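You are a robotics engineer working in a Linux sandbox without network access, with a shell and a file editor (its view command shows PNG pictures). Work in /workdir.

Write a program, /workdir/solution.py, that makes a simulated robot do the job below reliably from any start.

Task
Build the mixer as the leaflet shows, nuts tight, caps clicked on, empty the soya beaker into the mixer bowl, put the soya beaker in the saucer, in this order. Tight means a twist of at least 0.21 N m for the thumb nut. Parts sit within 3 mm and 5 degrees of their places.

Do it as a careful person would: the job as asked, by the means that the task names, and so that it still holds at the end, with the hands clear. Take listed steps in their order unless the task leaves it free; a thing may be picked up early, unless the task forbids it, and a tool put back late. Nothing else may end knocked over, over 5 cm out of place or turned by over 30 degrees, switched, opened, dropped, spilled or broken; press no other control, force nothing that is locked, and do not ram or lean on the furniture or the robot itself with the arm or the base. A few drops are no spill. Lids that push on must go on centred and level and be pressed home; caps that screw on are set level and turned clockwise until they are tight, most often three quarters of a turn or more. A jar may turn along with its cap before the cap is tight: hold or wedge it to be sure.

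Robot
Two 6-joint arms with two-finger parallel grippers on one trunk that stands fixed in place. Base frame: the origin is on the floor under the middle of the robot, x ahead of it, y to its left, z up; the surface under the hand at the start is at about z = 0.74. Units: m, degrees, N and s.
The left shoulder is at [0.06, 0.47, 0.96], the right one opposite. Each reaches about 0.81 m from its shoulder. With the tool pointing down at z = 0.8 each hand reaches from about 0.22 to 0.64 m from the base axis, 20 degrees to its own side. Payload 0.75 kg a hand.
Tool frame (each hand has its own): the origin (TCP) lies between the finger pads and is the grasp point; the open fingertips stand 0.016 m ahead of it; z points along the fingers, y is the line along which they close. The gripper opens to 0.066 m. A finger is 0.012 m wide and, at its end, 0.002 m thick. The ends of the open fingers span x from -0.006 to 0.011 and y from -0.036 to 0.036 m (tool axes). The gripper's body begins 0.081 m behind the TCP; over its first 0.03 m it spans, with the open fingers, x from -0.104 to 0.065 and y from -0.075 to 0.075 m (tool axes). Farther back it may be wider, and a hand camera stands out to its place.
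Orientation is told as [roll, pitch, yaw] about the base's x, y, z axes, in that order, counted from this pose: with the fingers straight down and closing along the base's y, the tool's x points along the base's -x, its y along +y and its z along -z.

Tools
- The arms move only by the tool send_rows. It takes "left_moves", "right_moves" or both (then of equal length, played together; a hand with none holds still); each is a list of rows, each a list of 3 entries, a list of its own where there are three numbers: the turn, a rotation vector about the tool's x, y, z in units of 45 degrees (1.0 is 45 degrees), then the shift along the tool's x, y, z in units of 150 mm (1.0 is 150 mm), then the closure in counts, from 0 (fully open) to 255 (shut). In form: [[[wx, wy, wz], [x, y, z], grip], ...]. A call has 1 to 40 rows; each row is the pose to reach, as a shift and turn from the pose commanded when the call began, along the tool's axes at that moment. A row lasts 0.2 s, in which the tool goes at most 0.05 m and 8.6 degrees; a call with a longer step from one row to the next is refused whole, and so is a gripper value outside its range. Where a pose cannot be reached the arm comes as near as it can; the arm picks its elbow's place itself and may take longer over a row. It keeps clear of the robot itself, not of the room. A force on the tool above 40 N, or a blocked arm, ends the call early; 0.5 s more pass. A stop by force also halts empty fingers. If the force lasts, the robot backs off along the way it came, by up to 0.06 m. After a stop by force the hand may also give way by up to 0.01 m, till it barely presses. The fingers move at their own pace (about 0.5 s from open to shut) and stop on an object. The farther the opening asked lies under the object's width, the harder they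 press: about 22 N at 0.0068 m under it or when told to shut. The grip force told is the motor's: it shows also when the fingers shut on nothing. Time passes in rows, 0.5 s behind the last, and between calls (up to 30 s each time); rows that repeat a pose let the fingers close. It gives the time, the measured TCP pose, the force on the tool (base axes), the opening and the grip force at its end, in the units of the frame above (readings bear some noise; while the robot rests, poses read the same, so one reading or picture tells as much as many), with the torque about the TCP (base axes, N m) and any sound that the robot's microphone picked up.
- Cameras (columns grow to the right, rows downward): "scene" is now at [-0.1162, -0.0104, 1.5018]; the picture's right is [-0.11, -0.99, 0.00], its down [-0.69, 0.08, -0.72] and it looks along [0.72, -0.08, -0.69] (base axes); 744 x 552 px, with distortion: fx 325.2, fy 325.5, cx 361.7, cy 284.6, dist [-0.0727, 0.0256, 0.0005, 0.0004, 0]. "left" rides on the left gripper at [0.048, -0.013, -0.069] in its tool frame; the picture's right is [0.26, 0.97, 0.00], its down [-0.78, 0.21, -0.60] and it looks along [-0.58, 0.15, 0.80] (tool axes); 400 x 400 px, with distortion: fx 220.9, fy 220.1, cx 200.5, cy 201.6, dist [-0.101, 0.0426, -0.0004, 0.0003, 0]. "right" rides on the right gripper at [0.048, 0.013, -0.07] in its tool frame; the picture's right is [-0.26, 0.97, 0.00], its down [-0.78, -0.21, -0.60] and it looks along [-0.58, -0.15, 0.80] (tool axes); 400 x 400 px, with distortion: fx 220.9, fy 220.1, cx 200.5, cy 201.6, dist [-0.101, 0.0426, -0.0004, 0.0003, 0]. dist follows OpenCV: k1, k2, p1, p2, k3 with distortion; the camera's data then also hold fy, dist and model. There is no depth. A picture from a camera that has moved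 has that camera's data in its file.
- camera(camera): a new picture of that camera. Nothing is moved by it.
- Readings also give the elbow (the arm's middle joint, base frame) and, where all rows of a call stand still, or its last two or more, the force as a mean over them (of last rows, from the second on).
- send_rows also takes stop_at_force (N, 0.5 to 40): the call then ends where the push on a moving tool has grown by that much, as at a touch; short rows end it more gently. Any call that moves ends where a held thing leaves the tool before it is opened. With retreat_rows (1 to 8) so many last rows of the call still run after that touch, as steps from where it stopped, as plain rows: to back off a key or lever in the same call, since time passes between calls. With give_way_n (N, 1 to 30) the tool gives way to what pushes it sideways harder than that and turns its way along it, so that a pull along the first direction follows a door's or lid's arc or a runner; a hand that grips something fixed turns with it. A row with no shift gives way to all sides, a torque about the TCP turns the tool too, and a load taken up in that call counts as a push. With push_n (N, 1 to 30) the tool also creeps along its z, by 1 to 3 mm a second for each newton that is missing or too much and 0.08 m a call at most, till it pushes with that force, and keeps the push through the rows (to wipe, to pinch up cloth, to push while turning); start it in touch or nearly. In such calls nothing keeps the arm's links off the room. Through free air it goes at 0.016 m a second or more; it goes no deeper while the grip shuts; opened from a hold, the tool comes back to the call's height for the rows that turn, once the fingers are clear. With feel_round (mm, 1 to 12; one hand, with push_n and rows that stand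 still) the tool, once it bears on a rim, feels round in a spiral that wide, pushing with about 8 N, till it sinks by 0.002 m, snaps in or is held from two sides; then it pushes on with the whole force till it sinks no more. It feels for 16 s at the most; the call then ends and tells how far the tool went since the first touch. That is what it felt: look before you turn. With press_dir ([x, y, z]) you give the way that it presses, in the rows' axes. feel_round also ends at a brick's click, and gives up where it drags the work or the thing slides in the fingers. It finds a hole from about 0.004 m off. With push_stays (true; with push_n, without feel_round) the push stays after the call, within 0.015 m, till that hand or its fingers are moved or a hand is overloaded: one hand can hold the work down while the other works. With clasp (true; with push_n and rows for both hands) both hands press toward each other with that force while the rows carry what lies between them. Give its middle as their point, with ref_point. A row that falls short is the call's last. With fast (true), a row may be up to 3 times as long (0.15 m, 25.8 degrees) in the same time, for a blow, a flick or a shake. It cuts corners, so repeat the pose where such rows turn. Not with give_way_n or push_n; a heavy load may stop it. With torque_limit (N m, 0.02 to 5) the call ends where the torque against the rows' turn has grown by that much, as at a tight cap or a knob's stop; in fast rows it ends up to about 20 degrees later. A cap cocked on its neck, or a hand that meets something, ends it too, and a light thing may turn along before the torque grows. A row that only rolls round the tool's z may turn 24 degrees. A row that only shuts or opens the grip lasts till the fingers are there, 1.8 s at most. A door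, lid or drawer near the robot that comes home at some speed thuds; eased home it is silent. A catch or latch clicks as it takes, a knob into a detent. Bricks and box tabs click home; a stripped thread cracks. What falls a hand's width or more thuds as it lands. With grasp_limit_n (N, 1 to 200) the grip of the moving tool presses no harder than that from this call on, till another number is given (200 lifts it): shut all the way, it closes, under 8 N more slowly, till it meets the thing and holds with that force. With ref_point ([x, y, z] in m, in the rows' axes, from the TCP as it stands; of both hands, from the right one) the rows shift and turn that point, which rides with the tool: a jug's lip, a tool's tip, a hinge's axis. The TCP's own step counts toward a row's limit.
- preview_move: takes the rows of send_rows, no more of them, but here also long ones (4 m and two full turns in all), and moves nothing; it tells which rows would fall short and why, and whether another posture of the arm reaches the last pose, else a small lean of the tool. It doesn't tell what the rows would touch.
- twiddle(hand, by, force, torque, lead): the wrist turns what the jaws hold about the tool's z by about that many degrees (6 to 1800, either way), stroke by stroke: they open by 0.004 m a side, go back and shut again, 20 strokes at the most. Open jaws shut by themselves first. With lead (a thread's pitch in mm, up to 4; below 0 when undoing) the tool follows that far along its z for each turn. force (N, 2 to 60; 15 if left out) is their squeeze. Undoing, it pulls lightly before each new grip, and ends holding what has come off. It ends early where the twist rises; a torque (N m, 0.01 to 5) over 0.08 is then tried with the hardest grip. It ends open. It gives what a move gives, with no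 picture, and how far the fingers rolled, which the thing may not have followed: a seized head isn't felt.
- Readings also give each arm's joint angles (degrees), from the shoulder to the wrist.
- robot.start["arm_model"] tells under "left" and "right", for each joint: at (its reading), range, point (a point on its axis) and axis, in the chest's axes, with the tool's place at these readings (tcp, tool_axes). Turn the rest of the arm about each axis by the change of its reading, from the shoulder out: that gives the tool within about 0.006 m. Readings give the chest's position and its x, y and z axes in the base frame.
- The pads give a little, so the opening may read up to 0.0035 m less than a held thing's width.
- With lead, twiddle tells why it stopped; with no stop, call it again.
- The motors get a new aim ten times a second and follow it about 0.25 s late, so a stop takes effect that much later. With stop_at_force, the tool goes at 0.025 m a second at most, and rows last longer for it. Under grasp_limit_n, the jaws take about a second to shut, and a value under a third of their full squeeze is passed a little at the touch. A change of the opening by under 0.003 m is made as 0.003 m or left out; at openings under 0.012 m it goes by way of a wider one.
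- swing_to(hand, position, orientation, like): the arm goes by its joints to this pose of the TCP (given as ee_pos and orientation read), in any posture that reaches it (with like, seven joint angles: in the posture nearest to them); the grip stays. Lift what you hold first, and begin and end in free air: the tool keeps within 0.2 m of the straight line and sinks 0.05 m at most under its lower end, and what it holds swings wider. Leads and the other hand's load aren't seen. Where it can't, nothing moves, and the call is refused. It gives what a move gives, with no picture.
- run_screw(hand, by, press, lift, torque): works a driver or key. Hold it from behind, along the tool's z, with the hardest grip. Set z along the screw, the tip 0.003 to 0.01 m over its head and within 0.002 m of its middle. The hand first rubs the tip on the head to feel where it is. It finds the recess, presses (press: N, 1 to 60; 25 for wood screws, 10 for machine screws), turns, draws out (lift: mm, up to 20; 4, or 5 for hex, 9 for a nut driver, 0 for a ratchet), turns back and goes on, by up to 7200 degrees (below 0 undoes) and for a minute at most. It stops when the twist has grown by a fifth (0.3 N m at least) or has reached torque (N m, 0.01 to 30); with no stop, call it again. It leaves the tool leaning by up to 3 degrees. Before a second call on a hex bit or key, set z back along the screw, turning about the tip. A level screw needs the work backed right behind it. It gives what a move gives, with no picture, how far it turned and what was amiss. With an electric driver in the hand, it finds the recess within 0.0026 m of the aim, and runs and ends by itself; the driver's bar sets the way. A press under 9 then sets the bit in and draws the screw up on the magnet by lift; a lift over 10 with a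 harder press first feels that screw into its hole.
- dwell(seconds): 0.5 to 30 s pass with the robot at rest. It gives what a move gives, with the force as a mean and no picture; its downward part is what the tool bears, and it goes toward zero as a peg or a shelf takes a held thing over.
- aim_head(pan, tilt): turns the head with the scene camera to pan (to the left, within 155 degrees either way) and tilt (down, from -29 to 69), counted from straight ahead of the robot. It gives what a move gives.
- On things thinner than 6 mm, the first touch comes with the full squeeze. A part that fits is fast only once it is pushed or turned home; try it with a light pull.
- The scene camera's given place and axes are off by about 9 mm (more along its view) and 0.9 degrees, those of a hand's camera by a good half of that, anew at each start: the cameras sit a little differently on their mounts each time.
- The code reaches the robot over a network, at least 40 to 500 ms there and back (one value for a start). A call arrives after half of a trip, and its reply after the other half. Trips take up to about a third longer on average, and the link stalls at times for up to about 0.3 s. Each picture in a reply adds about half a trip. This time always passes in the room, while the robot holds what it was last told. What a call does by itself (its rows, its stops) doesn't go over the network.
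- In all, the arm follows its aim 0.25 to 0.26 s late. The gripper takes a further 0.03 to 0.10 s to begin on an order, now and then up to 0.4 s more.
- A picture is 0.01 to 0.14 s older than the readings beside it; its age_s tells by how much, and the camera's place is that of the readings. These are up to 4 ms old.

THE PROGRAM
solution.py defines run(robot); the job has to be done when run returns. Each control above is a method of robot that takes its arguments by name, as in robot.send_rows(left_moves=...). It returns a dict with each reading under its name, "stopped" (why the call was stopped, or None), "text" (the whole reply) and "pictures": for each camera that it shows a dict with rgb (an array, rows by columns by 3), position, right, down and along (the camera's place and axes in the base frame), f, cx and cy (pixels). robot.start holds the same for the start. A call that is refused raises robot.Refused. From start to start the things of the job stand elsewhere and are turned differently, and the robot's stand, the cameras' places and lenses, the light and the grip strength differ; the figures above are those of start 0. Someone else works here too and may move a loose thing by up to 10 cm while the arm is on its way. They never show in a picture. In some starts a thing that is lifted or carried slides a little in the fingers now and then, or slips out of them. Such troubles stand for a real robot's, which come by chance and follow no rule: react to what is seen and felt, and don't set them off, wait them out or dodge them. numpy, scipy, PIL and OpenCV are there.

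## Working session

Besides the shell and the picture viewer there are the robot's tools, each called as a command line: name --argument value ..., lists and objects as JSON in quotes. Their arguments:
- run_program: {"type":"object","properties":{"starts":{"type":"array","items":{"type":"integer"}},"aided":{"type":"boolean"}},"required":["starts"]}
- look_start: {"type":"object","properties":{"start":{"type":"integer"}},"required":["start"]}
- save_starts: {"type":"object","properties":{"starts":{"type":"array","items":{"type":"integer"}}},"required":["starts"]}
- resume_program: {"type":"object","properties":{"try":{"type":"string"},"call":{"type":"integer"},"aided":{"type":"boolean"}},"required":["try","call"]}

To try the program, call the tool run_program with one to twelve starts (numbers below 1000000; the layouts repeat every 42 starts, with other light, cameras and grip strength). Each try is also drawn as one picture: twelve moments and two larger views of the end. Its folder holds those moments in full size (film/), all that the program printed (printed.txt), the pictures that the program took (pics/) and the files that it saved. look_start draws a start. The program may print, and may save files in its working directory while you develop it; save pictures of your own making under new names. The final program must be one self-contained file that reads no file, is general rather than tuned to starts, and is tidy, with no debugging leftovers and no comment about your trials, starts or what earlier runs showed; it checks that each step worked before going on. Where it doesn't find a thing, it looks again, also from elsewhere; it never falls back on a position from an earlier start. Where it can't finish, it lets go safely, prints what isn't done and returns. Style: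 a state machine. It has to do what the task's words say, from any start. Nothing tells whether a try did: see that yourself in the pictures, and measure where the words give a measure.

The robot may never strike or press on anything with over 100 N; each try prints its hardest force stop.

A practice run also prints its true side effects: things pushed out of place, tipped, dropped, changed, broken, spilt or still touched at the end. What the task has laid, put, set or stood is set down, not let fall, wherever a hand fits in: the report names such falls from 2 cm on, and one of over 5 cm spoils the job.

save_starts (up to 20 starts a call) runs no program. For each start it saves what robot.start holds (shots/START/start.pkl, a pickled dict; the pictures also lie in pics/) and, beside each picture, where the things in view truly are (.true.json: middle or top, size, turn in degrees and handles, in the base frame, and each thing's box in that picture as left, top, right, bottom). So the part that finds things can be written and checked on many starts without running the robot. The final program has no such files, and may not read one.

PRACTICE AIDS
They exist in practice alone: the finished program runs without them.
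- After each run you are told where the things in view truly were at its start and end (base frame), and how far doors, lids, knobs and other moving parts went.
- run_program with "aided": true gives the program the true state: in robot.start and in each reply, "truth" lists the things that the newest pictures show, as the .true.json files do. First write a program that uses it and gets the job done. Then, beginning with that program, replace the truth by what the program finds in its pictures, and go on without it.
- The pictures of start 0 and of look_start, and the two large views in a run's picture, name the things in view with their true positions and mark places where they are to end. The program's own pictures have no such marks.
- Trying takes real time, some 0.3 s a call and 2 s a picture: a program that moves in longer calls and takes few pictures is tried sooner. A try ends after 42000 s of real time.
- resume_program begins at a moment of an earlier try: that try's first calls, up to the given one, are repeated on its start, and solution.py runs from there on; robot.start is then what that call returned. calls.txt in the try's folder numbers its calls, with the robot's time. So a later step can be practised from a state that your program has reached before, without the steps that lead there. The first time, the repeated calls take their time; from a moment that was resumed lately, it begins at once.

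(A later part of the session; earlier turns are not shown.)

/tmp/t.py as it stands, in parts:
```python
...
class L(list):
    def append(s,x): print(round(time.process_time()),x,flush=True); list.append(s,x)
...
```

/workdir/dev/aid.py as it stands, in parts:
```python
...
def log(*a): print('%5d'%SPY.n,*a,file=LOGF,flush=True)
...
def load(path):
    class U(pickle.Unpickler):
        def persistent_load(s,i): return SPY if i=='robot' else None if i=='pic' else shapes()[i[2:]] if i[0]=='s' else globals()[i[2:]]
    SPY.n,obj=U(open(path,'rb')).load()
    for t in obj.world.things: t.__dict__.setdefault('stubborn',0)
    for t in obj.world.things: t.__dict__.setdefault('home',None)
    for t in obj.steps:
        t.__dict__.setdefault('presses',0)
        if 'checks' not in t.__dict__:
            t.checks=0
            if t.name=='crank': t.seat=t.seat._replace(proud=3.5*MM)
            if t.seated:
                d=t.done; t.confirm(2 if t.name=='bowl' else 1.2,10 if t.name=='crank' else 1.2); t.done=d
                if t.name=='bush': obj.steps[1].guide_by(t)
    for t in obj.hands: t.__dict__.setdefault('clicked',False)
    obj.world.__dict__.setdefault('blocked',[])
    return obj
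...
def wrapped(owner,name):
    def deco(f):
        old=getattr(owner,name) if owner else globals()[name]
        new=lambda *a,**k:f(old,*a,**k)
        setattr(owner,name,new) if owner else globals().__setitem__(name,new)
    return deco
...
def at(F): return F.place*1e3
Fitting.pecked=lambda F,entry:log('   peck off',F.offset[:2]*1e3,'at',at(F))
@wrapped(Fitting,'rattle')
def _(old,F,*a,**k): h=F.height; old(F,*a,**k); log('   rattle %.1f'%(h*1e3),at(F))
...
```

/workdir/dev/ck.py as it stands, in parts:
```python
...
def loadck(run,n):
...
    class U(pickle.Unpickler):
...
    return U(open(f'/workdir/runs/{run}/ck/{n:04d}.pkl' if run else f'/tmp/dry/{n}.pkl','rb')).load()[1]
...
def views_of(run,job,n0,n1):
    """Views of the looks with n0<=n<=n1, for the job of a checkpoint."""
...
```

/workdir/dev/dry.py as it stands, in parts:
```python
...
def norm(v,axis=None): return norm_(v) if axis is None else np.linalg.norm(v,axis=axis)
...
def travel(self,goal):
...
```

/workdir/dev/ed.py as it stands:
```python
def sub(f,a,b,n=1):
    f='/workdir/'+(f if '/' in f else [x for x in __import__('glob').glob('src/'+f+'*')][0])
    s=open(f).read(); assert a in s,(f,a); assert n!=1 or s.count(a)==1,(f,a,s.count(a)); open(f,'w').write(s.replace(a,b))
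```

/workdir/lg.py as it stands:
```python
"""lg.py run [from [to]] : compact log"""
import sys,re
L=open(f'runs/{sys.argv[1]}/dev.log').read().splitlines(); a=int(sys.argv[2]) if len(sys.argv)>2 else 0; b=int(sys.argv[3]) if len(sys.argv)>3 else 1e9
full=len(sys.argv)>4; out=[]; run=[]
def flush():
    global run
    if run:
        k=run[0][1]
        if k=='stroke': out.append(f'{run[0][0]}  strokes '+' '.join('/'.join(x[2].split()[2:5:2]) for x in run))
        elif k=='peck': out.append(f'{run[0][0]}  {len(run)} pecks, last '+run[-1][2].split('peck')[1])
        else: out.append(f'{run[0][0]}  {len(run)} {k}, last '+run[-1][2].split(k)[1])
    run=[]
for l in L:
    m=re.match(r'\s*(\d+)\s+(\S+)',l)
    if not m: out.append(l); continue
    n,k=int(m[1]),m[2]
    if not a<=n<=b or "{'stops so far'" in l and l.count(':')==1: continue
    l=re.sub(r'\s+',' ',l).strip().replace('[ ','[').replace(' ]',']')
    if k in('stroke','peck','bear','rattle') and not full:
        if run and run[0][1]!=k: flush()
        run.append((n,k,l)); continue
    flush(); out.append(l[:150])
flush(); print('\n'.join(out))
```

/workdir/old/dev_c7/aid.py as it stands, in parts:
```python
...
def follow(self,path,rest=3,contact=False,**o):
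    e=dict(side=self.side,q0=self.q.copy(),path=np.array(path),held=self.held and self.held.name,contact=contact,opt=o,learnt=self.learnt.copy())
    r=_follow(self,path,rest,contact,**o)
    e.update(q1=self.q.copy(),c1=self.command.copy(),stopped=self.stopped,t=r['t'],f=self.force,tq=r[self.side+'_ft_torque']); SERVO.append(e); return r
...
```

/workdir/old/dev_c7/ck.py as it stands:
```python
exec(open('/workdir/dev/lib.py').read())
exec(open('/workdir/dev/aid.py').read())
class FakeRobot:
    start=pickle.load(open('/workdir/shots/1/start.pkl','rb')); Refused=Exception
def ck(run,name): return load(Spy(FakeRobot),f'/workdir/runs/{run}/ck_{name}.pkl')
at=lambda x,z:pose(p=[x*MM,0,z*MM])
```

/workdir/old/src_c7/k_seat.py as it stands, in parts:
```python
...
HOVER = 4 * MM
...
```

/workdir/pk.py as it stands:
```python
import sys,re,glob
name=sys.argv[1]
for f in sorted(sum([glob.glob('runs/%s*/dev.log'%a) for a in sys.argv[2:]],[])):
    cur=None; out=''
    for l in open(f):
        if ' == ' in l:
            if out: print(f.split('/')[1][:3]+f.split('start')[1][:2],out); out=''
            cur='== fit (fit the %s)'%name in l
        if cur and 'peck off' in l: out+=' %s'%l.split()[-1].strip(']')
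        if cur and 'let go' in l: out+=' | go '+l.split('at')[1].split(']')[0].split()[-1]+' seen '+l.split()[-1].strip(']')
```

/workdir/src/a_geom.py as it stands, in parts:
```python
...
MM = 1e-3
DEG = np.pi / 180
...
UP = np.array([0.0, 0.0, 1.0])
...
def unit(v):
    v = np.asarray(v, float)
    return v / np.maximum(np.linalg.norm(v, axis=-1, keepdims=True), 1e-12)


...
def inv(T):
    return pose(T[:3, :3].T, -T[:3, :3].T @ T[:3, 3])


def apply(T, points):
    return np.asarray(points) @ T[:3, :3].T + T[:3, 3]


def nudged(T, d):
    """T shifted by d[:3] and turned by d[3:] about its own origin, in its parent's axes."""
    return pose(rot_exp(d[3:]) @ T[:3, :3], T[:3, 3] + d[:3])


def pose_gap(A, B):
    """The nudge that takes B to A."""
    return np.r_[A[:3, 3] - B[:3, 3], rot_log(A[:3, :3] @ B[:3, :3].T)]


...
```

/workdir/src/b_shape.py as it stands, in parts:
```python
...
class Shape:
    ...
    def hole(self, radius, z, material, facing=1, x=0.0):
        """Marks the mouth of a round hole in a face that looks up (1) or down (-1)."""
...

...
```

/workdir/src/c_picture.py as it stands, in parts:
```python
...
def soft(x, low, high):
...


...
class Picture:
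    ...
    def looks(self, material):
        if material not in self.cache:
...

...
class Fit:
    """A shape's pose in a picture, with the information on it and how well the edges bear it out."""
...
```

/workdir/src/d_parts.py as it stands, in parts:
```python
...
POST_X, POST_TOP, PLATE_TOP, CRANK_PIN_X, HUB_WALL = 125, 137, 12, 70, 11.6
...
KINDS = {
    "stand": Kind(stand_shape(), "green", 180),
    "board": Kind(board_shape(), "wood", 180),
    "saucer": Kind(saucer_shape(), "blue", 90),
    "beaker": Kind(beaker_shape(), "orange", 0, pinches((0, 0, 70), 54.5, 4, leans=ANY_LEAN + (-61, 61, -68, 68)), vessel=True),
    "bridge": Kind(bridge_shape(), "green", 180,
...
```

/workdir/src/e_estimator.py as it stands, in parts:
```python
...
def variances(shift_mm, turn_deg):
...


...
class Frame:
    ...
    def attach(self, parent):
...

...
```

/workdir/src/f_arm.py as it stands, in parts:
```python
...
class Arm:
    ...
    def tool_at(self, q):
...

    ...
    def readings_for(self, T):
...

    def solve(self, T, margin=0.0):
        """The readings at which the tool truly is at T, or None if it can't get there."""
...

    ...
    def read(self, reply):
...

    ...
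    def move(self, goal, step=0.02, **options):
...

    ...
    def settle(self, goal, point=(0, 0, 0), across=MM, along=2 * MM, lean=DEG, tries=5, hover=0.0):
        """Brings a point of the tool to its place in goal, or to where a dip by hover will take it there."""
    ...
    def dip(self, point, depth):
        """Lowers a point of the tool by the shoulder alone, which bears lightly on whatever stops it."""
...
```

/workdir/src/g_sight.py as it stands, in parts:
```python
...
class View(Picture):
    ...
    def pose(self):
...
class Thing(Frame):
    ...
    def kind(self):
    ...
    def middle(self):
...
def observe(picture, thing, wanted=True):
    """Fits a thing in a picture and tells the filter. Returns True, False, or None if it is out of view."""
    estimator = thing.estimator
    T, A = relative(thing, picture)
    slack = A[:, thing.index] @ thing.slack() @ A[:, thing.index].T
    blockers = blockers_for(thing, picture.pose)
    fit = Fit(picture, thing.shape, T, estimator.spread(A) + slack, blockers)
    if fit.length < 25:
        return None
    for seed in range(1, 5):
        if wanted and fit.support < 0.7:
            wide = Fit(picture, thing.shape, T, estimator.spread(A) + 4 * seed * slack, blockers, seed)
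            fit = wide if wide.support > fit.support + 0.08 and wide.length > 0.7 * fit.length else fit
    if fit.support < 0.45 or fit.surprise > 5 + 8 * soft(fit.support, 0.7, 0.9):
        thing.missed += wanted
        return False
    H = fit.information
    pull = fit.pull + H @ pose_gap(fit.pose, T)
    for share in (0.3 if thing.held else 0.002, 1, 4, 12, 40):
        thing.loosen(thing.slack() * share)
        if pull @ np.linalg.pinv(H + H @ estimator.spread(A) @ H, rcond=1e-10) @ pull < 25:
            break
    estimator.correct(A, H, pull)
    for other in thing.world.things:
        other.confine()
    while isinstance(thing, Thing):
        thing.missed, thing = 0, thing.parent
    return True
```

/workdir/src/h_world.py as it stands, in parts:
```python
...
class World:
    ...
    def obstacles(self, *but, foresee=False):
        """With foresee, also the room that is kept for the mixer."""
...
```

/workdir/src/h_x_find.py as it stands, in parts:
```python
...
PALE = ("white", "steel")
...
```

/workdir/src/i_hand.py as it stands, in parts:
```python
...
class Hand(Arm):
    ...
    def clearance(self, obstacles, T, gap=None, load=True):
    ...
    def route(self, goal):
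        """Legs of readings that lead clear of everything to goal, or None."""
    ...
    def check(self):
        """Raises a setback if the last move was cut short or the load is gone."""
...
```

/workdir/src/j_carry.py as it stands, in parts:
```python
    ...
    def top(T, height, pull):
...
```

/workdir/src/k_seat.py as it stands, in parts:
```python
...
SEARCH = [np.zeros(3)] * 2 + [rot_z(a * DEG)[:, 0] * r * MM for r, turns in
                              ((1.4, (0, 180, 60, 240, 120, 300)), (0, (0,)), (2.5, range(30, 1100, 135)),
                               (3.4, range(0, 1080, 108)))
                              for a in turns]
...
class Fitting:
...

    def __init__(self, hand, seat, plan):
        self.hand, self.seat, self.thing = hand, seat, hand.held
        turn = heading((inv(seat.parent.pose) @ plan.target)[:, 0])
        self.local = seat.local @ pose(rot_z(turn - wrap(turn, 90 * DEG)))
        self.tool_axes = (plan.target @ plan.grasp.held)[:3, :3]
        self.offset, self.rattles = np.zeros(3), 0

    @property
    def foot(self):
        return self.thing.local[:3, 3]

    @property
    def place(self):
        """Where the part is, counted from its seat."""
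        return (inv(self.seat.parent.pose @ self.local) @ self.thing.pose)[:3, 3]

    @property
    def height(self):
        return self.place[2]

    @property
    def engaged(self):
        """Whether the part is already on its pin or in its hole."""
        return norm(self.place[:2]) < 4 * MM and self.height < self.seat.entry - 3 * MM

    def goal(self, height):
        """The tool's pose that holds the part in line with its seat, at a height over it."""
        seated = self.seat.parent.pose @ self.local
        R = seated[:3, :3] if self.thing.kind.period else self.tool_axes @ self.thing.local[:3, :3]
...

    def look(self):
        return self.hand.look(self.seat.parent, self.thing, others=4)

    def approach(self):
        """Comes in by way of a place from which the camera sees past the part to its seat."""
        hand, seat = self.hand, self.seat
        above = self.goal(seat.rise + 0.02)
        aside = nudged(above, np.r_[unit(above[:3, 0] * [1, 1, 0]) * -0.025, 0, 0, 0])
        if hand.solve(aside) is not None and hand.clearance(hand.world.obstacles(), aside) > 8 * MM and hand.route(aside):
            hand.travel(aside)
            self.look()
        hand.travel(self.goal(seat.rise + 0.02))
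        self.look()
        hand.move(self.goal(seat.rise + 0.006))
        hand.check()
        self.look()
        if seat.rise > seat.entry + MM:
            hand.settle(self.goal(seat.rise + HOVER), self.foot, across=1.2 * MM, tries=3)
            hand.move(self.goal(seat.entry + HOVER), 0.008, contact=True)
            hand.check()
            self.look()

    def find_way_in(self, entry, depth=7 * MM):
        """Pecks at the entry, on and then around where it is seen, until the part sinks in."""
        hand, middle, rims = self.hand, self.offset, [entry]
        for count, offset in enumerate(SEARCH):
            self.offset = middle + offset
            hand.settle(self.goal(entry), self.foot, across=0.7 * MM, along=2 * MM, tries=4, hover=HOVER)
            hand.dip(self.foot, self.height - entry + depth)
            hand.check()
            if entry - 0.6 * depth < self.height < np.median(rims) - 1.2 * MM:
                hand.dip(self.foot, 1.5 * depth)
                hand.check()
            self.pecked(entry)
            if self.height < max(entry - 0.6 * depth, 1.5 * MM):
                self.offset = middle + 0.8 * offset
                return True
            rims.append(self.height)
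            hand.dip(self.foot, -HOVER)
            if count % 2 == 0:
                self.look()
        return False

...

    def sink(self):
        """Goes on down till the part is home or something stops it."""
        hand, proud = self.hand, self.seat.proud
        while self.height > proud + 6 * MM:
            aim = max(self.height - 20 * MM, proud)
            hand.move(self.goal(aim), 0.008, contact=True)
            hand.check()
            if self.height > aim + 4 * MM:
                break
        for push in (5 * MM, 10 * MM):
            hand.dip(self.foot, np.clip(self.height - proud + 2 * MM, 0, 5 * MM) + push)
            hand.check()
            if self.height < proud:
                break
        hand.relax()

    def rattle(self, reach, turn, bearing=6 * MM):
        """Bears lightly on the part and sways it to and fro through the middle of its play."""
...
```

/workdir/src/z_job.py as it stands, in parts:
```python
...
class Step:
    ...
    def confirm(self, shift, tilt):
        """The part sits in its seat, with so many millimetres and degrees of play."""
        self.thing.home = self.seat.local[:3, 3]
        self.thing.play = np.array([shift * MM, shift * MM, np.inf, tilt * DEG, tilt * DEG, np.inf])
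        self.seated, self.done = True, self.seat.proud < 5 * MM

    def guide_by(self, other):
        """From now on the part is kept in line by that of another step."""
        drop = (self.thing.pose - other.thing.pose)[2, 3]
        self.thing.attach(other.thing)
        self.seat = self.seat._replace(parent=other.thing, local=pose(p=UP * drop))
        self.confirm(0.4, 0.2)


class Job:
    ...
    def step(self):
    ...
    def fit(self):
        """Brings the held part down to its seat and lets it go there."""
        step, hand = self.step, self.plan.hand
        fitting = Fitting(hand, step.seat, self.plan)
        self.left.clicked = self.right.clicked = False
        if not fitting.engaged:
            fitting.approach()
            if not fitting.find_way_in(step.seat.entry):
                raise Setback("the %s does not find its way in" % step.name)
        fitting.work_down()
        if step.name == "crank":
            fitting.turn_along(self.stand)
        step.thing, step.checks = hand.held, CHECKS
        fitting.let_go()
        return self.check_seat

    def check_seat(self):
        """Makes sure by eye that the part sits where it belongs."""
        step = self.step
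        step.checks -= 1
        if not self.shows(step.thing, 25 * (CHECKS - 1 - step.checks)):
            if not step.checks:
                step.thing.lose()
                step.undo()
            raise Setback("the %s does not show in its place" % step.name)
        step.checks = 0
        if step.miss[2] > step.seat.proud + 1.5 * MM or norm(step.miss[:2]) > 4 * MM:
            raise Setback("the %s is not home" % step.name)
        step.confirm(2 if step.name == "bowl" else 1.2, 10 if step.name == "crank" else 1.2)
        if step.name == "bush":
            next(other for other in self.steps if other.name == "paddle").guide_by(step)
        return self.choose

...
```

View /workdir/v/a.png

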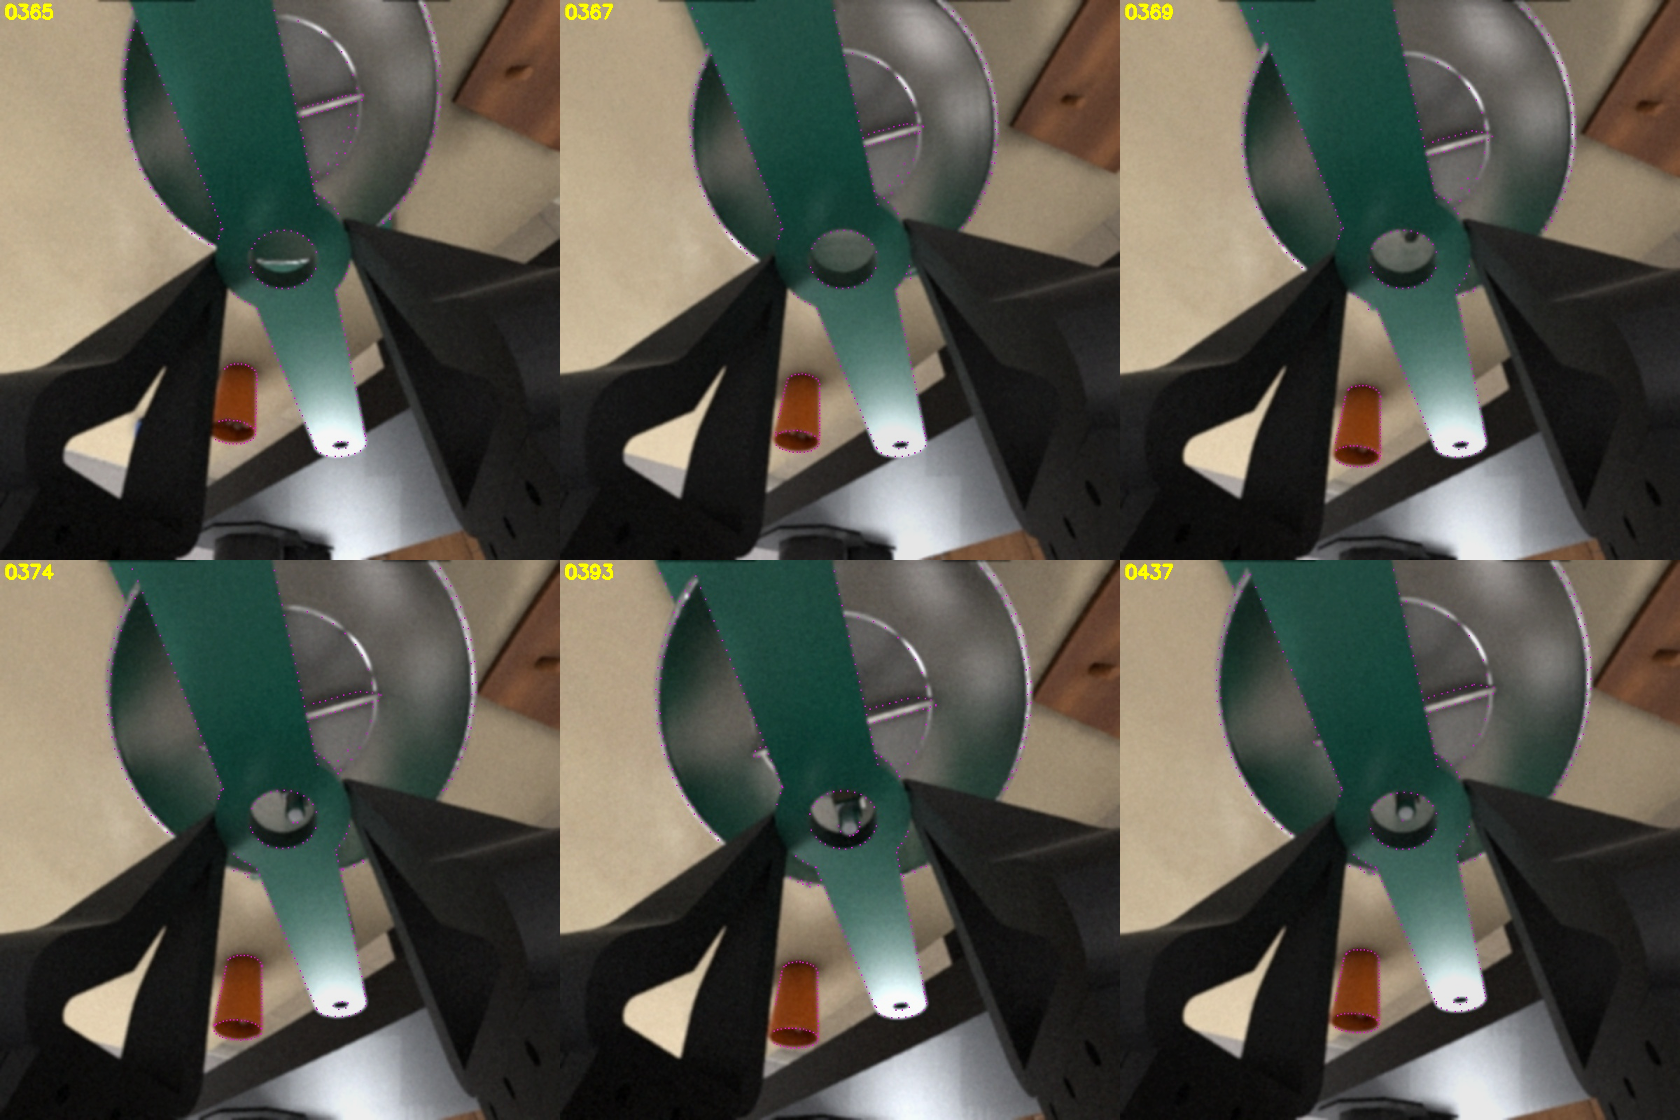

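```bash
cd /workdir && for p in bowl paddle bush crank "shaft cap"; do echo "-- $p"; python pk.py "$p" 054 062 063 | cut -c1-150; done; grep -n "HOVER =" src/*; cat src/j_carry.py | sed -n '/^def pick_up/,/^def pull/p' | head -130
```

```text
-- bowl
05485  0.1 | go 0.4 seen -0.7
05488  1.3 | go -1.3 seen -1.5
05489  -0.7 | go 0.6 seen -2.1
05494  -2.6 | go -5.6 seen -1.6
06216  5.1 2.2 3.9  4.5 4.9 3.9 3.7 4.5 2.2 6.2 2.6 4.7 1.5 | go -0.4 seen -1.5
0628/  3.5 4.7 4.7 5.4 5.3 4.4 3.6 3.8 2.7 1.1 | go 1.4 seen -1.6
06312  6.2   | go -0.8 seen -1.4
06319  4.5 5.9 3.9 2.9 4.1  3.4 4.5  3.5 1.4 | go -0.6 seen -1.1
06325  2.1 3.1 3.1 3.7 3.1 3.7 2.4 1.8 | go 1.4 seen -2.1
0634/  -1.3 | go -3.7 seen -1.8
-- paddle
05485  2.8 | go 1.8 seen 1.2
05488  11.4 | go 1.9 seen 0.9
05489  9.6 | go 1.4 seen -0.5
05494  18.1 18.3 18.4 11.3 | go 1.8 seen 1.1
06216  10.8 | go 1.6 seen 
0628/  11.2 | go 3.4 seen 0.3
06312  9.6 | go 2. seen 1.1
06319  8.9 | go 1.6 seen -1.5
06325  18.1 18.1 17.9 11.1 | go 1.6 seen -0.3
0634/  11.8 | go 1.6 seen 1.1
-- bush
05485  32.9 | go 0. seen 0.1
05488  36.2 | go 1.5 seen 
05489  32.7 | go 0.9 seen 0.4
05494  34.3 | go 0.9 seen 0.7
06216  35.2 | go -0.3 seen 0.2
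0628/  32.9 | go 1.3 seen 0.2
06312  37.4 | go 0.4 seen 0.1
06325   | go -0.5 seen -0.2
0634/  34.3 | go 0.1 seen 0.1
-- crank
05485  15.8 | go -0.5 seen 0.2
05488  20.6 21.4 20.1 20.7 20.4 20.4 20.2 20.4 20.6 20.6 20.6 20.4 20.4 20.2  20.1 20.4 20.8 20.2 20.2 20.2 20.1 20.4 20.8 20.5 20.8 20.3
05488  18.8 20.1  | go 0.6 seen 2.9
05488  | go 4.6 seen 5.7
05488  | go 3.9 seen 4.8
05488  16.9 | go 2.4 seen 4.6
05488  16.5 | go 7.7 seen 5.6
05494  15.4 | go 0.5 seen 0.3
0628/  14.7 | go -0.1 seen 1.7
06312  14.6 | go -1.7 seen 1.3
06325  14.8 | go 5.4 seen 
06325  | go -1.4 seen 1.3
0634/  11.9 | go -1.6 seen 0.5
-- shaft cap
05485  6.7 | go 3.6 seen 1.9
0628/  3.7 | go 2.4 seen -1.4
06312  4.5 | go 2.5 seen 1.6
06325  11.6 12.2  12.3 12.2 12.5 12.5 12.8 12.8 13.1 12.9 5.7 | go 4.5 seen 3.5
0634/  6.5 | go 6.8 seen -5.8
src/j_carry.py:7:HOVER = 4 * MM
def pick_up(thing, plan):
    hand, world, start = plan.hand, thing.world, thing.pose
    take_hold(thing, plan)
    if thing.name == "sleeve" and start[2, 2] > 0.9 and start[2, 3] > TABLE_Z + 4 * MM:
        world.pegs.append((PEG, start))
    for other in world.standing():
        if other.loose and leaning(other.pose) > 5 * DEG:
            other.examined = False
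    hand.lift(LIFT)
    hand.check()
    hand.look(thing, others=1)


def resting_tool_pose(thing, target, tool_axes):
    """The tool's pose, near the planned turn tool_axes, that holds the thing as it would rest at target."""
    R = target[:3, :3] if thing.kind.period else tool_axes @ thing.local[:3, :3]
    R = rot_between(R[:, 2], target[:3, 2]) @ R
    return pose(R, apply(target, thing.shape.centre) - R @ thing.shape.centre) @ inv(thing.local)


def set_down(hand, target, tool_axes, support=None):
    """Lowers what the hand holds till it rests at target, lets go and draws back."""
    thing, around = hand.held, [support] if support else []
    local = inv(support.pose) @ target if support else target

    def goal(height):
        return raised(resting_tool_pose(thing, support.pose @ local if support else local, tool_axes), height)

    hand.travel(goal(LIFT))
    if not hand.look(*around, thing) and support and support.missed:
        support.known = False
        raise Setback("the %s is not where it was seen" % support.name)
    hand.move(goal(HOVER + 2 * MM), 0.01)
    hand.check()
    foot = apply(thing.local, thing.shape.centre)
    hand.settle(goal(0), foot, across=2 * MM, along=3 * MM, lean=1.5 * DEG, tries=3, hover=HOVER + 2 * MM)
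    for _ in range(3):
        aim = min(apply(hand.pose, foot)[2], apply(goal(0), foot)[2]) - 6 * MM
        hand.dip(foot, apply(hand.pose, foot)[2] - aim)
        hand.check()
        if apply(hand.pose, foot)[2] > aim + 2.5 * MM:
            break
    hand.relax()
    hand.let_go()
    thing.reset(thing.estimator, raised(settled(thing, thing.pose), SAUCER_FLOOR * bool(support)),
                variances([2.5, 2.5, 0.2 + bool(support)], [0.05, 0.05, 3]))
    hand.withdraw()
    thing.known = hand.look(thing)
    thing.examined = thing.known and target[2, 2] > 0.99


def easiest_target(hand, targets, support):
    """Of the poses in which the held thing may be set on a support, the one that suits the arm best, and the tool's axes."""
    obstacles = hand.world.obstacles(support)
    tools = np.array(targets) @ inv(hand.held.local)
    costs = hand.strain(tools) + hand.strain(raised(tools, LIFT)) + hand.view_cost(tools)
    for k in np.argsort(costs)[:np.isfinite(costs).sum()]:
        if exit_room(hand, obstacles, tools[k], hand.pinch, LIFT) > 0 and hand.route(raised(tools[k], LIFT)):
            return targets[k], tools[k][:3, :3]
    raise NoWay("the %s can't be set down as it is held" % hand.held.name)


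def put_aside(hand):
    """Sets what the hand holds on a free spot: upright if that can be done, else the way up that it was taken."""
    thing, world = hand.held, hand.world
    room_map, obstacles, options = world.room_map(), world.obstacles(), []
    taken = settled(thing, hand.taken_at)[:3, :3]
    rests = [taken, rot_between(taken[:, 2], UP) @ taken] if abs(taken[2, 2]) < 0.5 else [taken]
    for yaw, rest in itertools.product(range(0, 360, 20), rests):
        R = rot_z(yaw * DEG) @ rest
        for cost, target in free_spots(thing, R, room_map, hand.shoulder, 12):
            T = target @ inv(thing.local)
            options.append((cost + hand.strain(T) + hand.strain(raised(T, LIFT)) - R[2, 2], target, T))
    for cost, target, T in sorted(options, key=first):
        if cost < np.inf and exit_room(hand, obstacles, T, hand.pinch, LIFT) > 0 and hand.route(raised(T, LIFT)):
            return set_down(hand, target, T[:3, :3])
    raise Setback("there is no free spot for the %s" % thing.name)
```

```bash
cd /workdir && sed -n '/^class Fit/,$p' src/c_picture.py; grep -n "likeness" src/*.py | grep -v c_picture
```

```text
class Fit:
    """A shape's pose in a picture, with the information on it and how well the edges bear it out."""
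    REACH = np.arange(-7, 7.1, 0.5)
    SCALES = (1.0, 2.0, 4.0, 8.0)
    FEWEST = 10

    def __init__(self, picture, shape, prior, spread, blockers=(), seed=0):
        self.picture, self.shape, self.blockers = picture, shape, blockers
        self.prior, self.stiffness = prior, np.linalg.inv(spread + 1e-12 * np.eye(6))
        self.pose, self.support, self.likeness, self.length, self.surprise = prior, 0.0, 0.0, 0.0, 0.0
        self.rng = np.random.default_rng(seed)
        start = self.search(spread)
        if start is not None:
            self.refine(start)

    def contour(self, T, most=220):
        contour = Contour(self.picture, self.shape, T, self.blockers, most)
        return contour if contour.count >= self.FEWEST else None

    def search(self, spread):
        """A random search that narrows from the prior's spread down to about a pixel."""
        T, contour = self.prior, self.contour(self.prior, 90)
        if contour is None:
            return None
        moves = np.einsum("nia,nib->ab", contour.motion, contour.motion) / contour.count
        width = np.sqrt(np.trace(moves @ spread))
        size = np.sqrt(contour.pixels.var(0).sum())
        cloud, turn = spread * 1.7, 0
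        while width > 1.0:
            scale = max(s for s in self.SCALES if s <= max(1.0, min(width / 2.5, size / 2.5)))
            count = int(np.clip(25 * (width / scale) ** 2, 350, 4000))
            tries = self.rng.standard_normal((count, 6)) @ np.linalg.cholesky(cloud + 1e-14 * np.eye(6)).T
            tries[0] = 0
            off = tries + pose_gap(T, self.prior)
            cost = 0.5 * ((off @ self.stiffness) * off).sum(1)
            T = nudged(T, tries[np.argmax(30 * self.scores(contour, tries, scale) - cost)])
            width, turn = min(width * 0.6, 3 * scale), turn + 1
            cloud = np.linalg.inv(self.stiffness + 3 * moves / width ** 2)
            if turn % 2:
                contour, anchor = self.contour(T, 90), T
                if contour is None:
                    return None
            else:
                contour.pixels = contour.pixels + contour.motion @ pose_gap(T, anchor)
        return T

    def scores(self, contour, tries, scale):
        pixels = contour.pixels + (tries @ contour.motion.reshape(-1, 6).T).reshape(len(tries), -1, 2)
        nx, ny = contour.normal.T
        share = np.where(contour.crease, 0.0, 0.65)
        taste = np.column_stack([share * nx, share * ny, 0.5 * (nx * nx - ny * ny), nx * ny])
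        answer = np.zeros(pixels.shape[:2])
        for material in np.unique(contour.material):
            these = contour.material == material
            field = sample(self.picture.edge_field(material, scale), pixels[:, these])
            answer[:, these] = np.einsum("tnc,nc->tn", field, taste[these])
        answer = np.where(self.picture.shows(pixels, 1), np.clip(answer, -0.2, 1.0), 0.15)
        return answer @ contour.weight / contour.weight.sum()

    def profiles(self, contour):
        """Along each normal: the strength of an edge, and the material's look inside and outside it."""
        pixels = contour.pixels[:, None] + contour.normal[:, None] * self.REACH[:, None]
        colour = sample(self.picture.level, pixels)
        change = np.sqrt(((colour[:, 4:-2] - colour[:, 2:-4]) ** 2).mean(2))
        strength = change / (0.012 + 0.03 * colour[:, 3:-3].mean(2))
        look = np.zeros(pixels.shape[:2])
        for material in np.unique(contour.material):
            these = contour.material == material
            look[these] = sample(self.picture.looks(material), pixels[these])
        inner, outer = look[:, :-6], look[:, 6:]
        gate = np.where(contour.crease[:, None], 0.5, 0.25 + 0.75 * np.clip(inner - outer, 0, 1))
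        shape = change * np.sqrt(gate)
        peak = (shape[:, 1:-1] >= shape[:, :-2]) & (shape[:, 1:-1] > shape[:, 2:])
        bend = np.minimum(shape[:, 2:] + shape[:, :-2] - 2 * shape[:, 1:-1], -1e-9)
        place = self.REACH[4:-4] + np.clip(0.25 * (shape[:, :-2] - shape[:, 2:]) / bend, -0.25, 0.25)
        trust = (soft(strength, 0.5, 2.0) * (0.6 + 0.4 * soft(strength, 2.0, 10.0)))[:, 1:-1] * peak
        return place, trust, gate[:, 1:-1], inner[:, 1:-1]

    def refine(self, T):
        for windows in ((2.0, 1.4, 1.0), (1.0, 0.7, 0.7)):
            contour = self.contour(T)
            if contour is None:
                return
            place, trust, gate, inner = self.profiles(contour)
            J, rows = contour.jacobian, np.arange(contour.count)
            apart = np.linalg.norm(contour.pixels[:, None] - contour.pixels, axis=2)
            model_error = 0.12 * MM * self.picture.focal[0] / contour.points[:, 2].mean()
            shared = (0.2 ** 2 * (1 + contour.normal @ contour.normal.T) + (0.25 ** 2 + model_error ** 2) *
                      (contour.edge[:, None] == contour.edge) * np.exp(-apart / 25))
            step, off = np.zeros(6), pose_gap(T, self.prior)
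            for window in windows:
                miss = place - (J @ step)[:, None]
                vote = trust * gate / (1 + (miss / (1.5 * window)) ** 2) ** 2
                best = vote.argmax(1)
                found, weight = place[rows, best], vote[rows, best]
                solved = np.linalg.solve(shared + np.diag((0.5 * window) ** 2 / (weight + 1e-6)), J)
                self.information, pull = J.T @ solved, solved.T @ found
                step = np.linalg.solve(self.information + self.stiffness, pull - self.stiffness @ off)
            T = nudged(T, step)
        self.pose, self.pull = T, pull - self.information @ step
        miss = np.abs(place - (J @ step)[:, None])
        share = contour.weight / contour.weight.sum()
        self.support = share @ (soft(trust, 0.1, 0.5) * soft(miss, 1.6, 0.8)).max(1)
        self.likeness = share @ inner[rows, miss.argmin(1)]
        self.length = contour.weight.sum()
        self.surprise = float(np.sqrt((off + step) @ self.stiffness @ (off + step)))
        self.seen, self.found, self.votes = contour, found, weight
src/h_x_find.py:97:    return fit.support * (1 if kind.material in PALE else 0.5 + 0.5 * soft(fit.likeness, 0.1, 0.6))
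```

```bash
cd /workdir && cat dev/ck.py dev/lib.py dev/build.py dev/ed.py; python lg.py 063_start4 787 900 full | cut -c1-130 | grep -v "bear" | head -40
```

```text
exec(open('/workdir/dev/lib.py').read())
def loadck(run,n):
    sh={**{n:k.shape for n,k in KINDS.items()},'PEG':PEG,'MIXER':MIXER,'ER':ELBOW_ROOM}
    class U(pickle.Unpickler):
        def persistent_load(s,i): return None if i in('robot','pic') else sh[i[2:]] if i[0]=='s' else globals().get(i[2:],dict)
    return U(open(f'/workdir/runs/{run}/ck/{n:04d}.pkl' if run else f'/tmp/dry/{n}.pkl','rb')).load()[1]
import json,glob
def views_of(run,job,n0,n1):
    """Views of the looks with n0<=n<=n1, for the job of a checkpoint."""
    L=pickle.load(open(f'/workdir/runs/{run}/looks.pkl','rb')); keys={l['key']:l for l in L if n0<=l['n']<=n1}; out=[]
    files=sorted(glob.glob(f'/workdir/runs/{run}/pics/*.png'),key=lambda f:int(f.split('/')[-1].split('_')[0]))
    for f in files:
        rgb=cv2.imread(f)[:,:,::-1].copy(); l=keys.pop(int(blur(rgb.astype(np.float32),0.6).astype(np.int64).sum()),None)
        if l:
            d=json.load(open(f[:-3]+'json')); d['rgb']=rgb; h=job.left if l['side']=='left' else job.right
            h.gap=l['gap']; h.q=None; v=View(h.camera,d); v.balance(l['tc']); v.n=l['n']; out.append(v)
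        if not keys: break
    return out
import glob,pickle,time,sys,os,json
os.environ.setdefault('OMP_NUM_THREADS','1'); os.environ.setdefault('OPENBLAS_NUM_THREADS','1')
for _f in sorted(glob.glob('/workdir/src/*.py')):
    exec(compile(open(_f).read(),_f,'exec'))
sys.path.insert(0,'/workdir')
from mont import mont
from plot import panel,grid
np.set_printoptions(precision=3,suppress=True,linewidth=190)
def canvas(pic,z=2):
    im=np.clip(pic.level*np.array([200,180,150])*0.9,0,255).astype(np.uint8)[:,:,::-1]
    return cv2.resize(np.ascontiguousarray(im),None,fx=z,fy=z,interpolation=cv2.INTER_CUBIC)
def dots(im,px,col,z=2):
    for u,v in px:
        u=int(round((u+.5)*z-.5));v=int(round((v+.5)*z-.5))
        if 0<=u<im.shape[1]-1 and 0<=v<im.shape[0]-1: im[v:v+(2 if z>1.9 else 1),u:u+(2 if z>1.9 else 1)]=col
from scipy.spatial import cKDTree
def tool_read(r,side):
    return pose(Rotation.from_euler('xyz',r[side+'_orientation'],degrees=True).as_matrix()@TOOL_DOWN,r[side+'_ee_pos'])
def shape_jac(fit,shapes,h):
    """normal displacement (px) of the fit's samples per unit parameter"""
    c=fit.seen; T=fit.pose; back=inv(T); eye=back[:3,3]
    base=fit.shape.outline(eye); idx=cKDTree(base[:,:3]).query(apply(back,c.points))[1]
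    key=lambda r: np.c_[r[:,:3],r[:,3:9]*2e-3*np.array([0,0,0,1,1,1])]
    B=base[idx]; p0=fit.picture.project(apply(T,B[:,:3])); cols=[]
    for s in shapes:
        R=s.outline(eye); d,j=cKDTree(key(R)).query(key(B))
        dp=R[j,:3]-B[:,:3]; dp-=B[:,3:6]*(dp*B[:,3:6]).sum(1,keepdims=True)
        cols.append(np.where(d<2.5e-3,((fit.picture.project(apply(T,B[:,:3]+dp))-p0)*c.normal).sum(1)/h,0))
    return np.array(cols).T
def resid(fit):
    """residual of samples at the final pose, weights"""
    c=fit.contour(fit.pose); place,trust,gate,inner=fit.profiles(c); vote=trust*gate/(1+(place/1.5)**2)**2
    b=vote.argmax(1); r=np.arange(c.count); fit.seen=c
    return place[r,b],vote[r,b]
def table_colour(pic):
    px=pic.rgb.reshape(-1,3)[::7]+1; a=np.log(px[:,0]/px[:,1]); b=np.log(px[:,1]/px[:,2])
    return np.median(px[(px.mean(1)>60)&(a>-.1)&(a<.4)&(b>0.0)&(b<.6)],0)
sys.path.insert(0,'/workdir/dev'); exec(open('/workdir/dev/replay.py').read())
import sys,glob
parts=[open(f).read().rstrip('\n')+'\n\n\n' for f in sorted(glob.glob('/workdir/src/*.py'))]
parts+=[open(f).read().rstrip('\n')+'\n\n\n' for f in sys.argv[1:]]
open('/workdir/solution.py','w').write(''.join(parts).rstrip('\n')+'\n')
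import ast,collections
names=collections.Counter()
for n in ast.parse(open('/workdir/solution.py').read()).body:
    if isinstance(n,(ast.FunctionDef,ast.ClassDef)): names[n.name]+=1
    if isinstance(n,ast.Assign):
        for t in n.targets:
            for x in ast.walk(t):
                if isinstance(x,ast.Name) and isinstance(x.ctx,ast.Store): names[x.id]+=1
d=[k for k,v in names.items() if v>1 and k not in('_','run','RESUME','UNTIL')]
if d: print('DUPLICATES',d)
exec(open('/workdir/solution.py').read(),{'__name__':'s'})
def sub(f,a,b,n=1):
    f='/workdir/'+(f if '/' in f else [x for x in __import__('glob').glob('src/'+f+'*')][0])
    s=open(f).read(); assert a in s,(f,a); assert n!=1 or s.count(a)==1,(f,a,s.count(a)); open(f,'w').write(s.replace(a,b))
787 == fetch (fit the shaft cap) t 1779
792 make_out shaft cap True 1.16 axis [-4.9 -8.7 -0.]
792 pick shaft cap right cost 2.0 lean 30 w 18 [475.5 -522.8 748.8] -> [413.8 -131.7 882.8]
803 gap 16.6 in hand [-2.2 -0.4 1.7] turn [-0. 2.3 -0.]
803 == fit (fit the shaft cap) t 1808
809 look paddle:None 0.00
813 peck off [0. 0.] at [-1.1 1.5 6.5]
817 ++ {'heard': 'thud'}
818 let go at [-2. 2.6 6.8] seen True [-0.5 -0.4 -5.8]
818 == check_seat (fit the shaft cap) t 1840
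822 == press_cap (fit the shaft cap) t 1849
837 !! row 3 (right hand): the force on the tool passed its limit at 40 N (the reading
841 look shaft cap:False 0.45
841 SETBACK the shaft cap did not click press_cap
841 == recover (fit the shaft cap) t 1885
844 == press_cap (fit the shaft cap) t 1891
848 look shaft cap:False 0.42
858 !! row 4 (right hand): the force on the tool passed its limit at 40 N (the reading
862 SETBACK the shaft cap did not click press_cap
862 == recover (fit the shaft cap) t 1918
865 == press_cap (fit the shaft cap) t 1924
880 !! row 4 (right hand): the force on the tool passed its limit at 40 N (the reading
884 look shaft cap:False 0.74
884 == empty_beaker (empty the beaker) t 1955
884 pick beaker left cost 4.7 lean 61 w 54 [336.6 101.8 782.5] -> [484.1 -82. 841.3]
898 gap 54.4 in hand [0.5 -0.2 0.1] turn [0. 0.4 0.1]
```

```bash
cd /workdir && cat > dev/lik.py <<'E'
exec(open('/workdir/dev/ck.py').read())
import glob
for run in sys.argv[1:]:
    L=pickle.load(open(f'runs/{run}/looks.pkl','rb')); ck=sorted(glob.glob(f'runs/{run}/ck/*.pkl'))
    job=loadck(run,int(ck[-1][-8:-4])); out={}
    byn={l['n']:l for l in L}
    for v in views_of(run,job,450,2000):
        l=byn[v.n]
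        for name in ('shaft cap','crank cap','nut','bush'):
            for e in l['est']:
                if e[0]==name and name in l['wanted'] and not e[2] and e[1][2,3]>0.82 and (name,True) in l['seen']:
                    back=inv(l['cam']); bl=[(KINDS[o[0]].shape,back@o[1],0.8*MM) for o in l['est'] if o is not e and o[0] in('crank','crank cap','bridge','shaft cap')]
                    f=Fit(v,KINDS[name].shape,back@e[1],variances(0.3,0.3),bl)
                    if f.length>25: out.setdefault(name,[]).append('%.2f/%.2f'%(f.support,f.likeness))
    for k,x in out.items(): print(run,k,*x[:12])
E
python dev/lik.py 063_start4 063_start12 063_start25 062_start8
```

```text
063_start4 nut 0.94/0.64 0.96/0.72 0.94/0.71 0.93/0.77 0.90/0.67 0.96/0.73 0.95/0.69 0.94/0.76 0.92/0.61 0.92/0.67 0.88/0.59 0.90/0.62
063_start4 crank cap 0.74/0.32 0.97/0.77 0.91/0.92 0.92/0.91 1.00/0.72
063_start4 shaft cap 0.40/0.00 0.70/0.00 0.43/0.00 0.47/0.06 0.32/0.03 0.36/0.04 0.36/0.00
063_start4 bush 0.85/0.34
063_start12 nut 1.00/0.94 0.99/0.66 0.96/0.64 0.96/0.60 0.96/0.65 0.98/0.64 0.98/0.66 0.97/0.66 0.96/0.66 0.96/0.67 0.95/0.66 0.96/0.71
063_start12 crank cap 0.97/0.81 1.00/0.97 0.96/0.86 0.97/0.83 1.00/0.97
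063_start12 shaft cap 1.00/0.63 0.99/0.78 0.97/0.59 0.98/0.77 0.84/0.78
063_start12 bush 0.92/0.46
063_start25 bush 0.90/0.50 0.94/0.43
063_start25 nut 0.98/0.82 0.98/0.76 0.94/0.81 0.95/0.76 0.96/0.78 0.97/0.78 0.93/0.81 0.95/0.82 0.95/0.84 0.97/0.78 0.96/0.81 0.96/0.73
063_start25 crank cap 0.98/0.83 1.00/0.93 0.95/0.92 0.98/0.92 1.00/0.91
063_start25 shaft cap 0.97/0.62 0.98/0.72 0.99/0.77 0.98/0.86 1.00/0.77
062_start8 bush 0.94/0.53 0.90/0.51 0.95/0.26
062_start8 nut 0.99/0.91 0.99/0.74 0.96/0.74 0.96/0.73 0.97/0.75 0.97/0.77 0.97/0.79 0.96/0.74 0.97/0.79 0.94/0.70 0.94/0.69 0.94/0.70
062_start8 crank cap 0.98/0.74 0.99/0.75 0.96/0.79 0.96/0.80 1.00/0.87
062_start8 shaft cap 1.00/0.89 0.98/0.60 0.99/0.60 0.94/0.53 1.00/0.66
```

```bash
cd /workdir && grep -n "^PALE" src/*.py && cat > /tmp/e.py <<'E'
exec(open('dev/ed.py').read())
sub('g_sight','''    if fit.support < 0.45 or fit.surprise > 5 + 8 * soft(fit.support, 0.7, 0.9):
''','''    miscoloured = thing.kind.topples and thing.kind.material not in PALE and fit.likeness < 0.12
    if fit.support < 0.45 or miscoloured or fit.surprise > 5 + 8 * soft(fit.support, 0.7, 0.9):
''')
s=open('src/k_seat.py').read()
a=s.index('    def look(self):'); b=s.index('    def sink(self):')
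s=s[:a]+'''    def look(self):
        return self.hand.look(self.seat.parent, self.thing, others=6 if self.thing.name == "bridge" else 4)

    def approach(self):
        """Comes in by way of places from which the camera sees past the part to its seat."""
        hand, seat = self.hand, self.seat
        above = self.goal(seat.rise + 0.02)
        ways = [seat.parent.pose[:3, 1] * side for side in (1.2, -1.2)] if self.thing.name == "bridge" else [
            unit(above[:3, 0] * [-1, -1, 0])]
        for way in ways:
            aside = nudged(above, np.r_[way * 0.025, 0, 0, 0])
            if hand.solve(aside) is not None and hand.clearance(hand.world.obstacles(), aside) > 8 * MM and hand.route(aside):
                hand.travel(aside)
                self.look()
        hand.travel(self.goal(seat.rise + 0.02))
        self.look()
        hand.move(self.goal(seat.rise + 0.006))
        hand.check()
        self.look()
        if seat.rise > seat.entry + MM:
            hand.settle(self.goal(seat.rise + HOVER), self.foot, across=1.2 * MM, tries=3)
            hand.move(self.goal(seat.entry + HOVER), 0.008, contact=True)
            hand.check()
            self.look()

    def find_way_in(self):
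        """Pecks on and then around where the entry is seen, until the part sinks in. The shaft cap's way in
        is too short to tell by eye, so it first feels for the pin's top."""
        hand, seat, touches = self.hand, self.seat, []
        feeler = [self.tool_axes[:, 1] * [1, 1, 0] * 4.5 * MM] * (self.thing.name == "shaft cap")
        for count, self.offset in enumerate(feeler + SEARCH):
            rim = np.median([self.height_at(q) for q in touches] or [seat.entry])
            self.peck(rim)
            self.pecked(rim)
            if self.height + self.slant < max(rim - (4.2 if touches else 7.5) * MM, 1.8 * MM):
                self.offset = 0.8 * self.offset
                return True
            if self.slant > 2 * MM:
                hand.move(self.goal(rim + HOVER), 0.004, contact=True)
                hand.check()
                self.look()
                continue
            touches.append(hand.q)
            hand.dip(self.foot, -HOVER)
            if count % 2 == 0:
                self.look()
        return False

    def peck(self, rim):
        """Hovers over the rim and dips. Where the part gives way, the hand follows up."""
        hand = self.hand
        hand.settle(self.goal(max(rim, self.seat.entry)), self.foot, across=0.7 * MM, along=2 * MM, tries=4, hover=HOVER)
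        hand.dip(self.foot, self.height - rim + (6 if self.thing.name == "bridge" else 7) * MM)
        hand.check()
        if self.height < rim - 1.2 * MM and self.level() and self.height > max(rim - 8 * MM, 1.8 * MM):
            hand.dip(self.foot, min(self.height - rim + 16 * MM, 10 * MM))
            hand.check()
            self.level()

    def level(self):
        """If one end of the bridge has stayed up on its post, bears on that end and swings it across till it
        drops on. True if the part lies level."""
        for sweeps in range(4 * (self.thing.name == "bridge")):
            self.look()
            if self.slant < 2 * MM or sweeps == 3:
                break
            start, across = self.hand.pose, self.seat.parent.pose[:3, 1] * (2 + sweeps) * MM
            gap = pose_gap(self.goal(self.height), start)
            self.hand.follow([self.hand.readings_for(nudged(start, gap * k / 24 + np.r_[across * np.sin(k * np.pi / 6), 0, 0, 0]))
                              for k in range(1, 25)], contact=True)
            self.hand.check()
        return self.slant < 2 * MM

    def pecked(self, entry):
        pass

'''+s[b:]
open('src/k_seat.py','w').write(s)
sub('k_seat','''    @property
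    def engaged(self):
        """Whether the part is already on its pin or in its hole."""
        return norm(self.place[:2]) < 4 * MM and self.height < self.seat.entry - 3 * MM
''','''    @property
    def slant(self):
        """By how much an end of the bridge stands over its middle."""
        return abs((inv(self.seat.parent.pose) @ self.thing.pose)[2, 0]) * POST_X * MM * (self.thing.name == "bridge")

    @property
    def engaged(self):
        """Whether the part is already on its pin or in its hole."""
        return norm(self.place[:2]) < 4 * MM and self.height + self.slant < self.seat.entry - 3 * MM

    def height_at(self, q):
        """The part's height at other readings of the arm."""
        return self.height + (apply(self.hand.tool_at(q), self.foot) - apply(self.hand.pose, self.foot))[2]
''')
sub('k_seat','''                return True
            self.rattle(6 * MM''','''                return True
            self.level()
            self.rattle(6 * MM''')
sub('z_job','fitting.find_way_in(step.seat.entry)','fitting.find_way_in()')
sub('z_job','''        self.thing.play = np.array([shift * MM, shift * MM, np.inf, tilt * DEG, tilt * DEG, np.inf])
        self.seated, self.done = True, self.seat.proud < 5 * MM
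''','''        self.seated, self.done = True, self.seat.proud < 5 * MM
        lift = self.seat.proud if self.done else np.inf
        self.thing.play = np.array([shift * MM, shift * MM, lift, tilt * DEG, tilt * DEG, np.inf])
''')
sub('dev/aid.py',"log('   peck off',F.offset[:2]*1e3,'at',at(F))","log('   peck off',F.offset[:2]*1e3,'rim %.1f slant %.1f'%(entry*1e3,F.slant*1e3),'at',at(F))")
sub('dev/aid.py',"@wrapped(Fitting,'rattle')","""@wrapped(Fitting,'look')
def _(old,F):
    r=old(F)
    if F.slant>1.5*MM: log('    slant %.1f'%(F.slant*1e3),at(F))
    return r
@wrapped(Fitting,'rattle')""")
E
python /tmp/e.py; grep -n "find_way_in" dev/*.py *.py | grep -v solution
cat > dev/x.py <<'E'
RESUME='/workdir/runs/063_start19/ck/0351.pkl'
UNTIL=lambda job,state: job.steps[4].done
E
python dev/build.py dev/aid.py dev/x.py
```

```text
src/h_x_find.py:5:PALE = ("white", "steel")
dev/dry.py:41:Fitting.find_way_in=fwi; Fitting.work_down=wd
dev/dry.py:99:if PX: Fitting.find_way_in=fwi; Fitting.work_down=wd
dev/y.py:8:        print(F.find_way_in(seat.entry)); F.sink(); print(F.height); report(spy,nm)
```

```bash
cd /workdir && cat > /tmp/e.py <<'E'
exec(open('dev/ed.py').read())
sub('z_job','''        drop = (self.thing.pose - other.thing.pose)[2, 3]
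        self.thing.attach(other.thing)
        self.seat = self.seat._replace(parent=other.thing, local=pose(p=UP * drop))
''','''        self.thing.attach(other.thing)
        self.seat = self.seat._replace(parent=other.thing, local=pose(p=UP * drop))
''')
sub('z_job','''    def guide_by(self, other):
        """From now on the part is kept in line by that of another step."""''','''    def guide_by(self, other, drop):
        """From now on the part is kept in line by that of another step, so far above it."""''')
sub('z_job','local=pose(p=UP * drop))','local=pose(p=-UP * drop))')
sub('z_job','.guide_by(step)','.guide_by(step, 91 * MM)')
sub('dev/aid.py','guide_by(t)','guide_by(t,91*MM)')
E
python /tmp/e.py; sed -n 30,42p dev/dry.py | cut -c1-220; python dev/build.py dev/aid.py dev/x.py
```

```text
_lg=Hand.let_go
def lg(self): _lg(self); self.closing=.026
Hand.let_go=lg
_pull=pull
def pull(hand,stand,drag,grasp):
    hand.closing=.008; _pull(hand,stand,drag,grasp); hand.closing=.026; LOG.append('pull%s%d%s'%(hand.side[0],drag.turn/DEG,'c'*bool(drag.creep)))
Arm.bear=lambda self,q,f,p:self.ramp(q-self.play(q)[0],2,2)
_dip=Arm.dip
Arm.dip=lambda self,point,depth:_dip(self,point,min(depth,.006))
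def fwi(self,entry,depth=0): self.hand.move(self.goal(entry)); return True
def wd(self): self.hand.move(self.goal(0)); return True
Fitting.find_way_in=fwi; Fitting.work_down=wd
def make_out(thing,views): thing.known=thing.examined=True; return True
```

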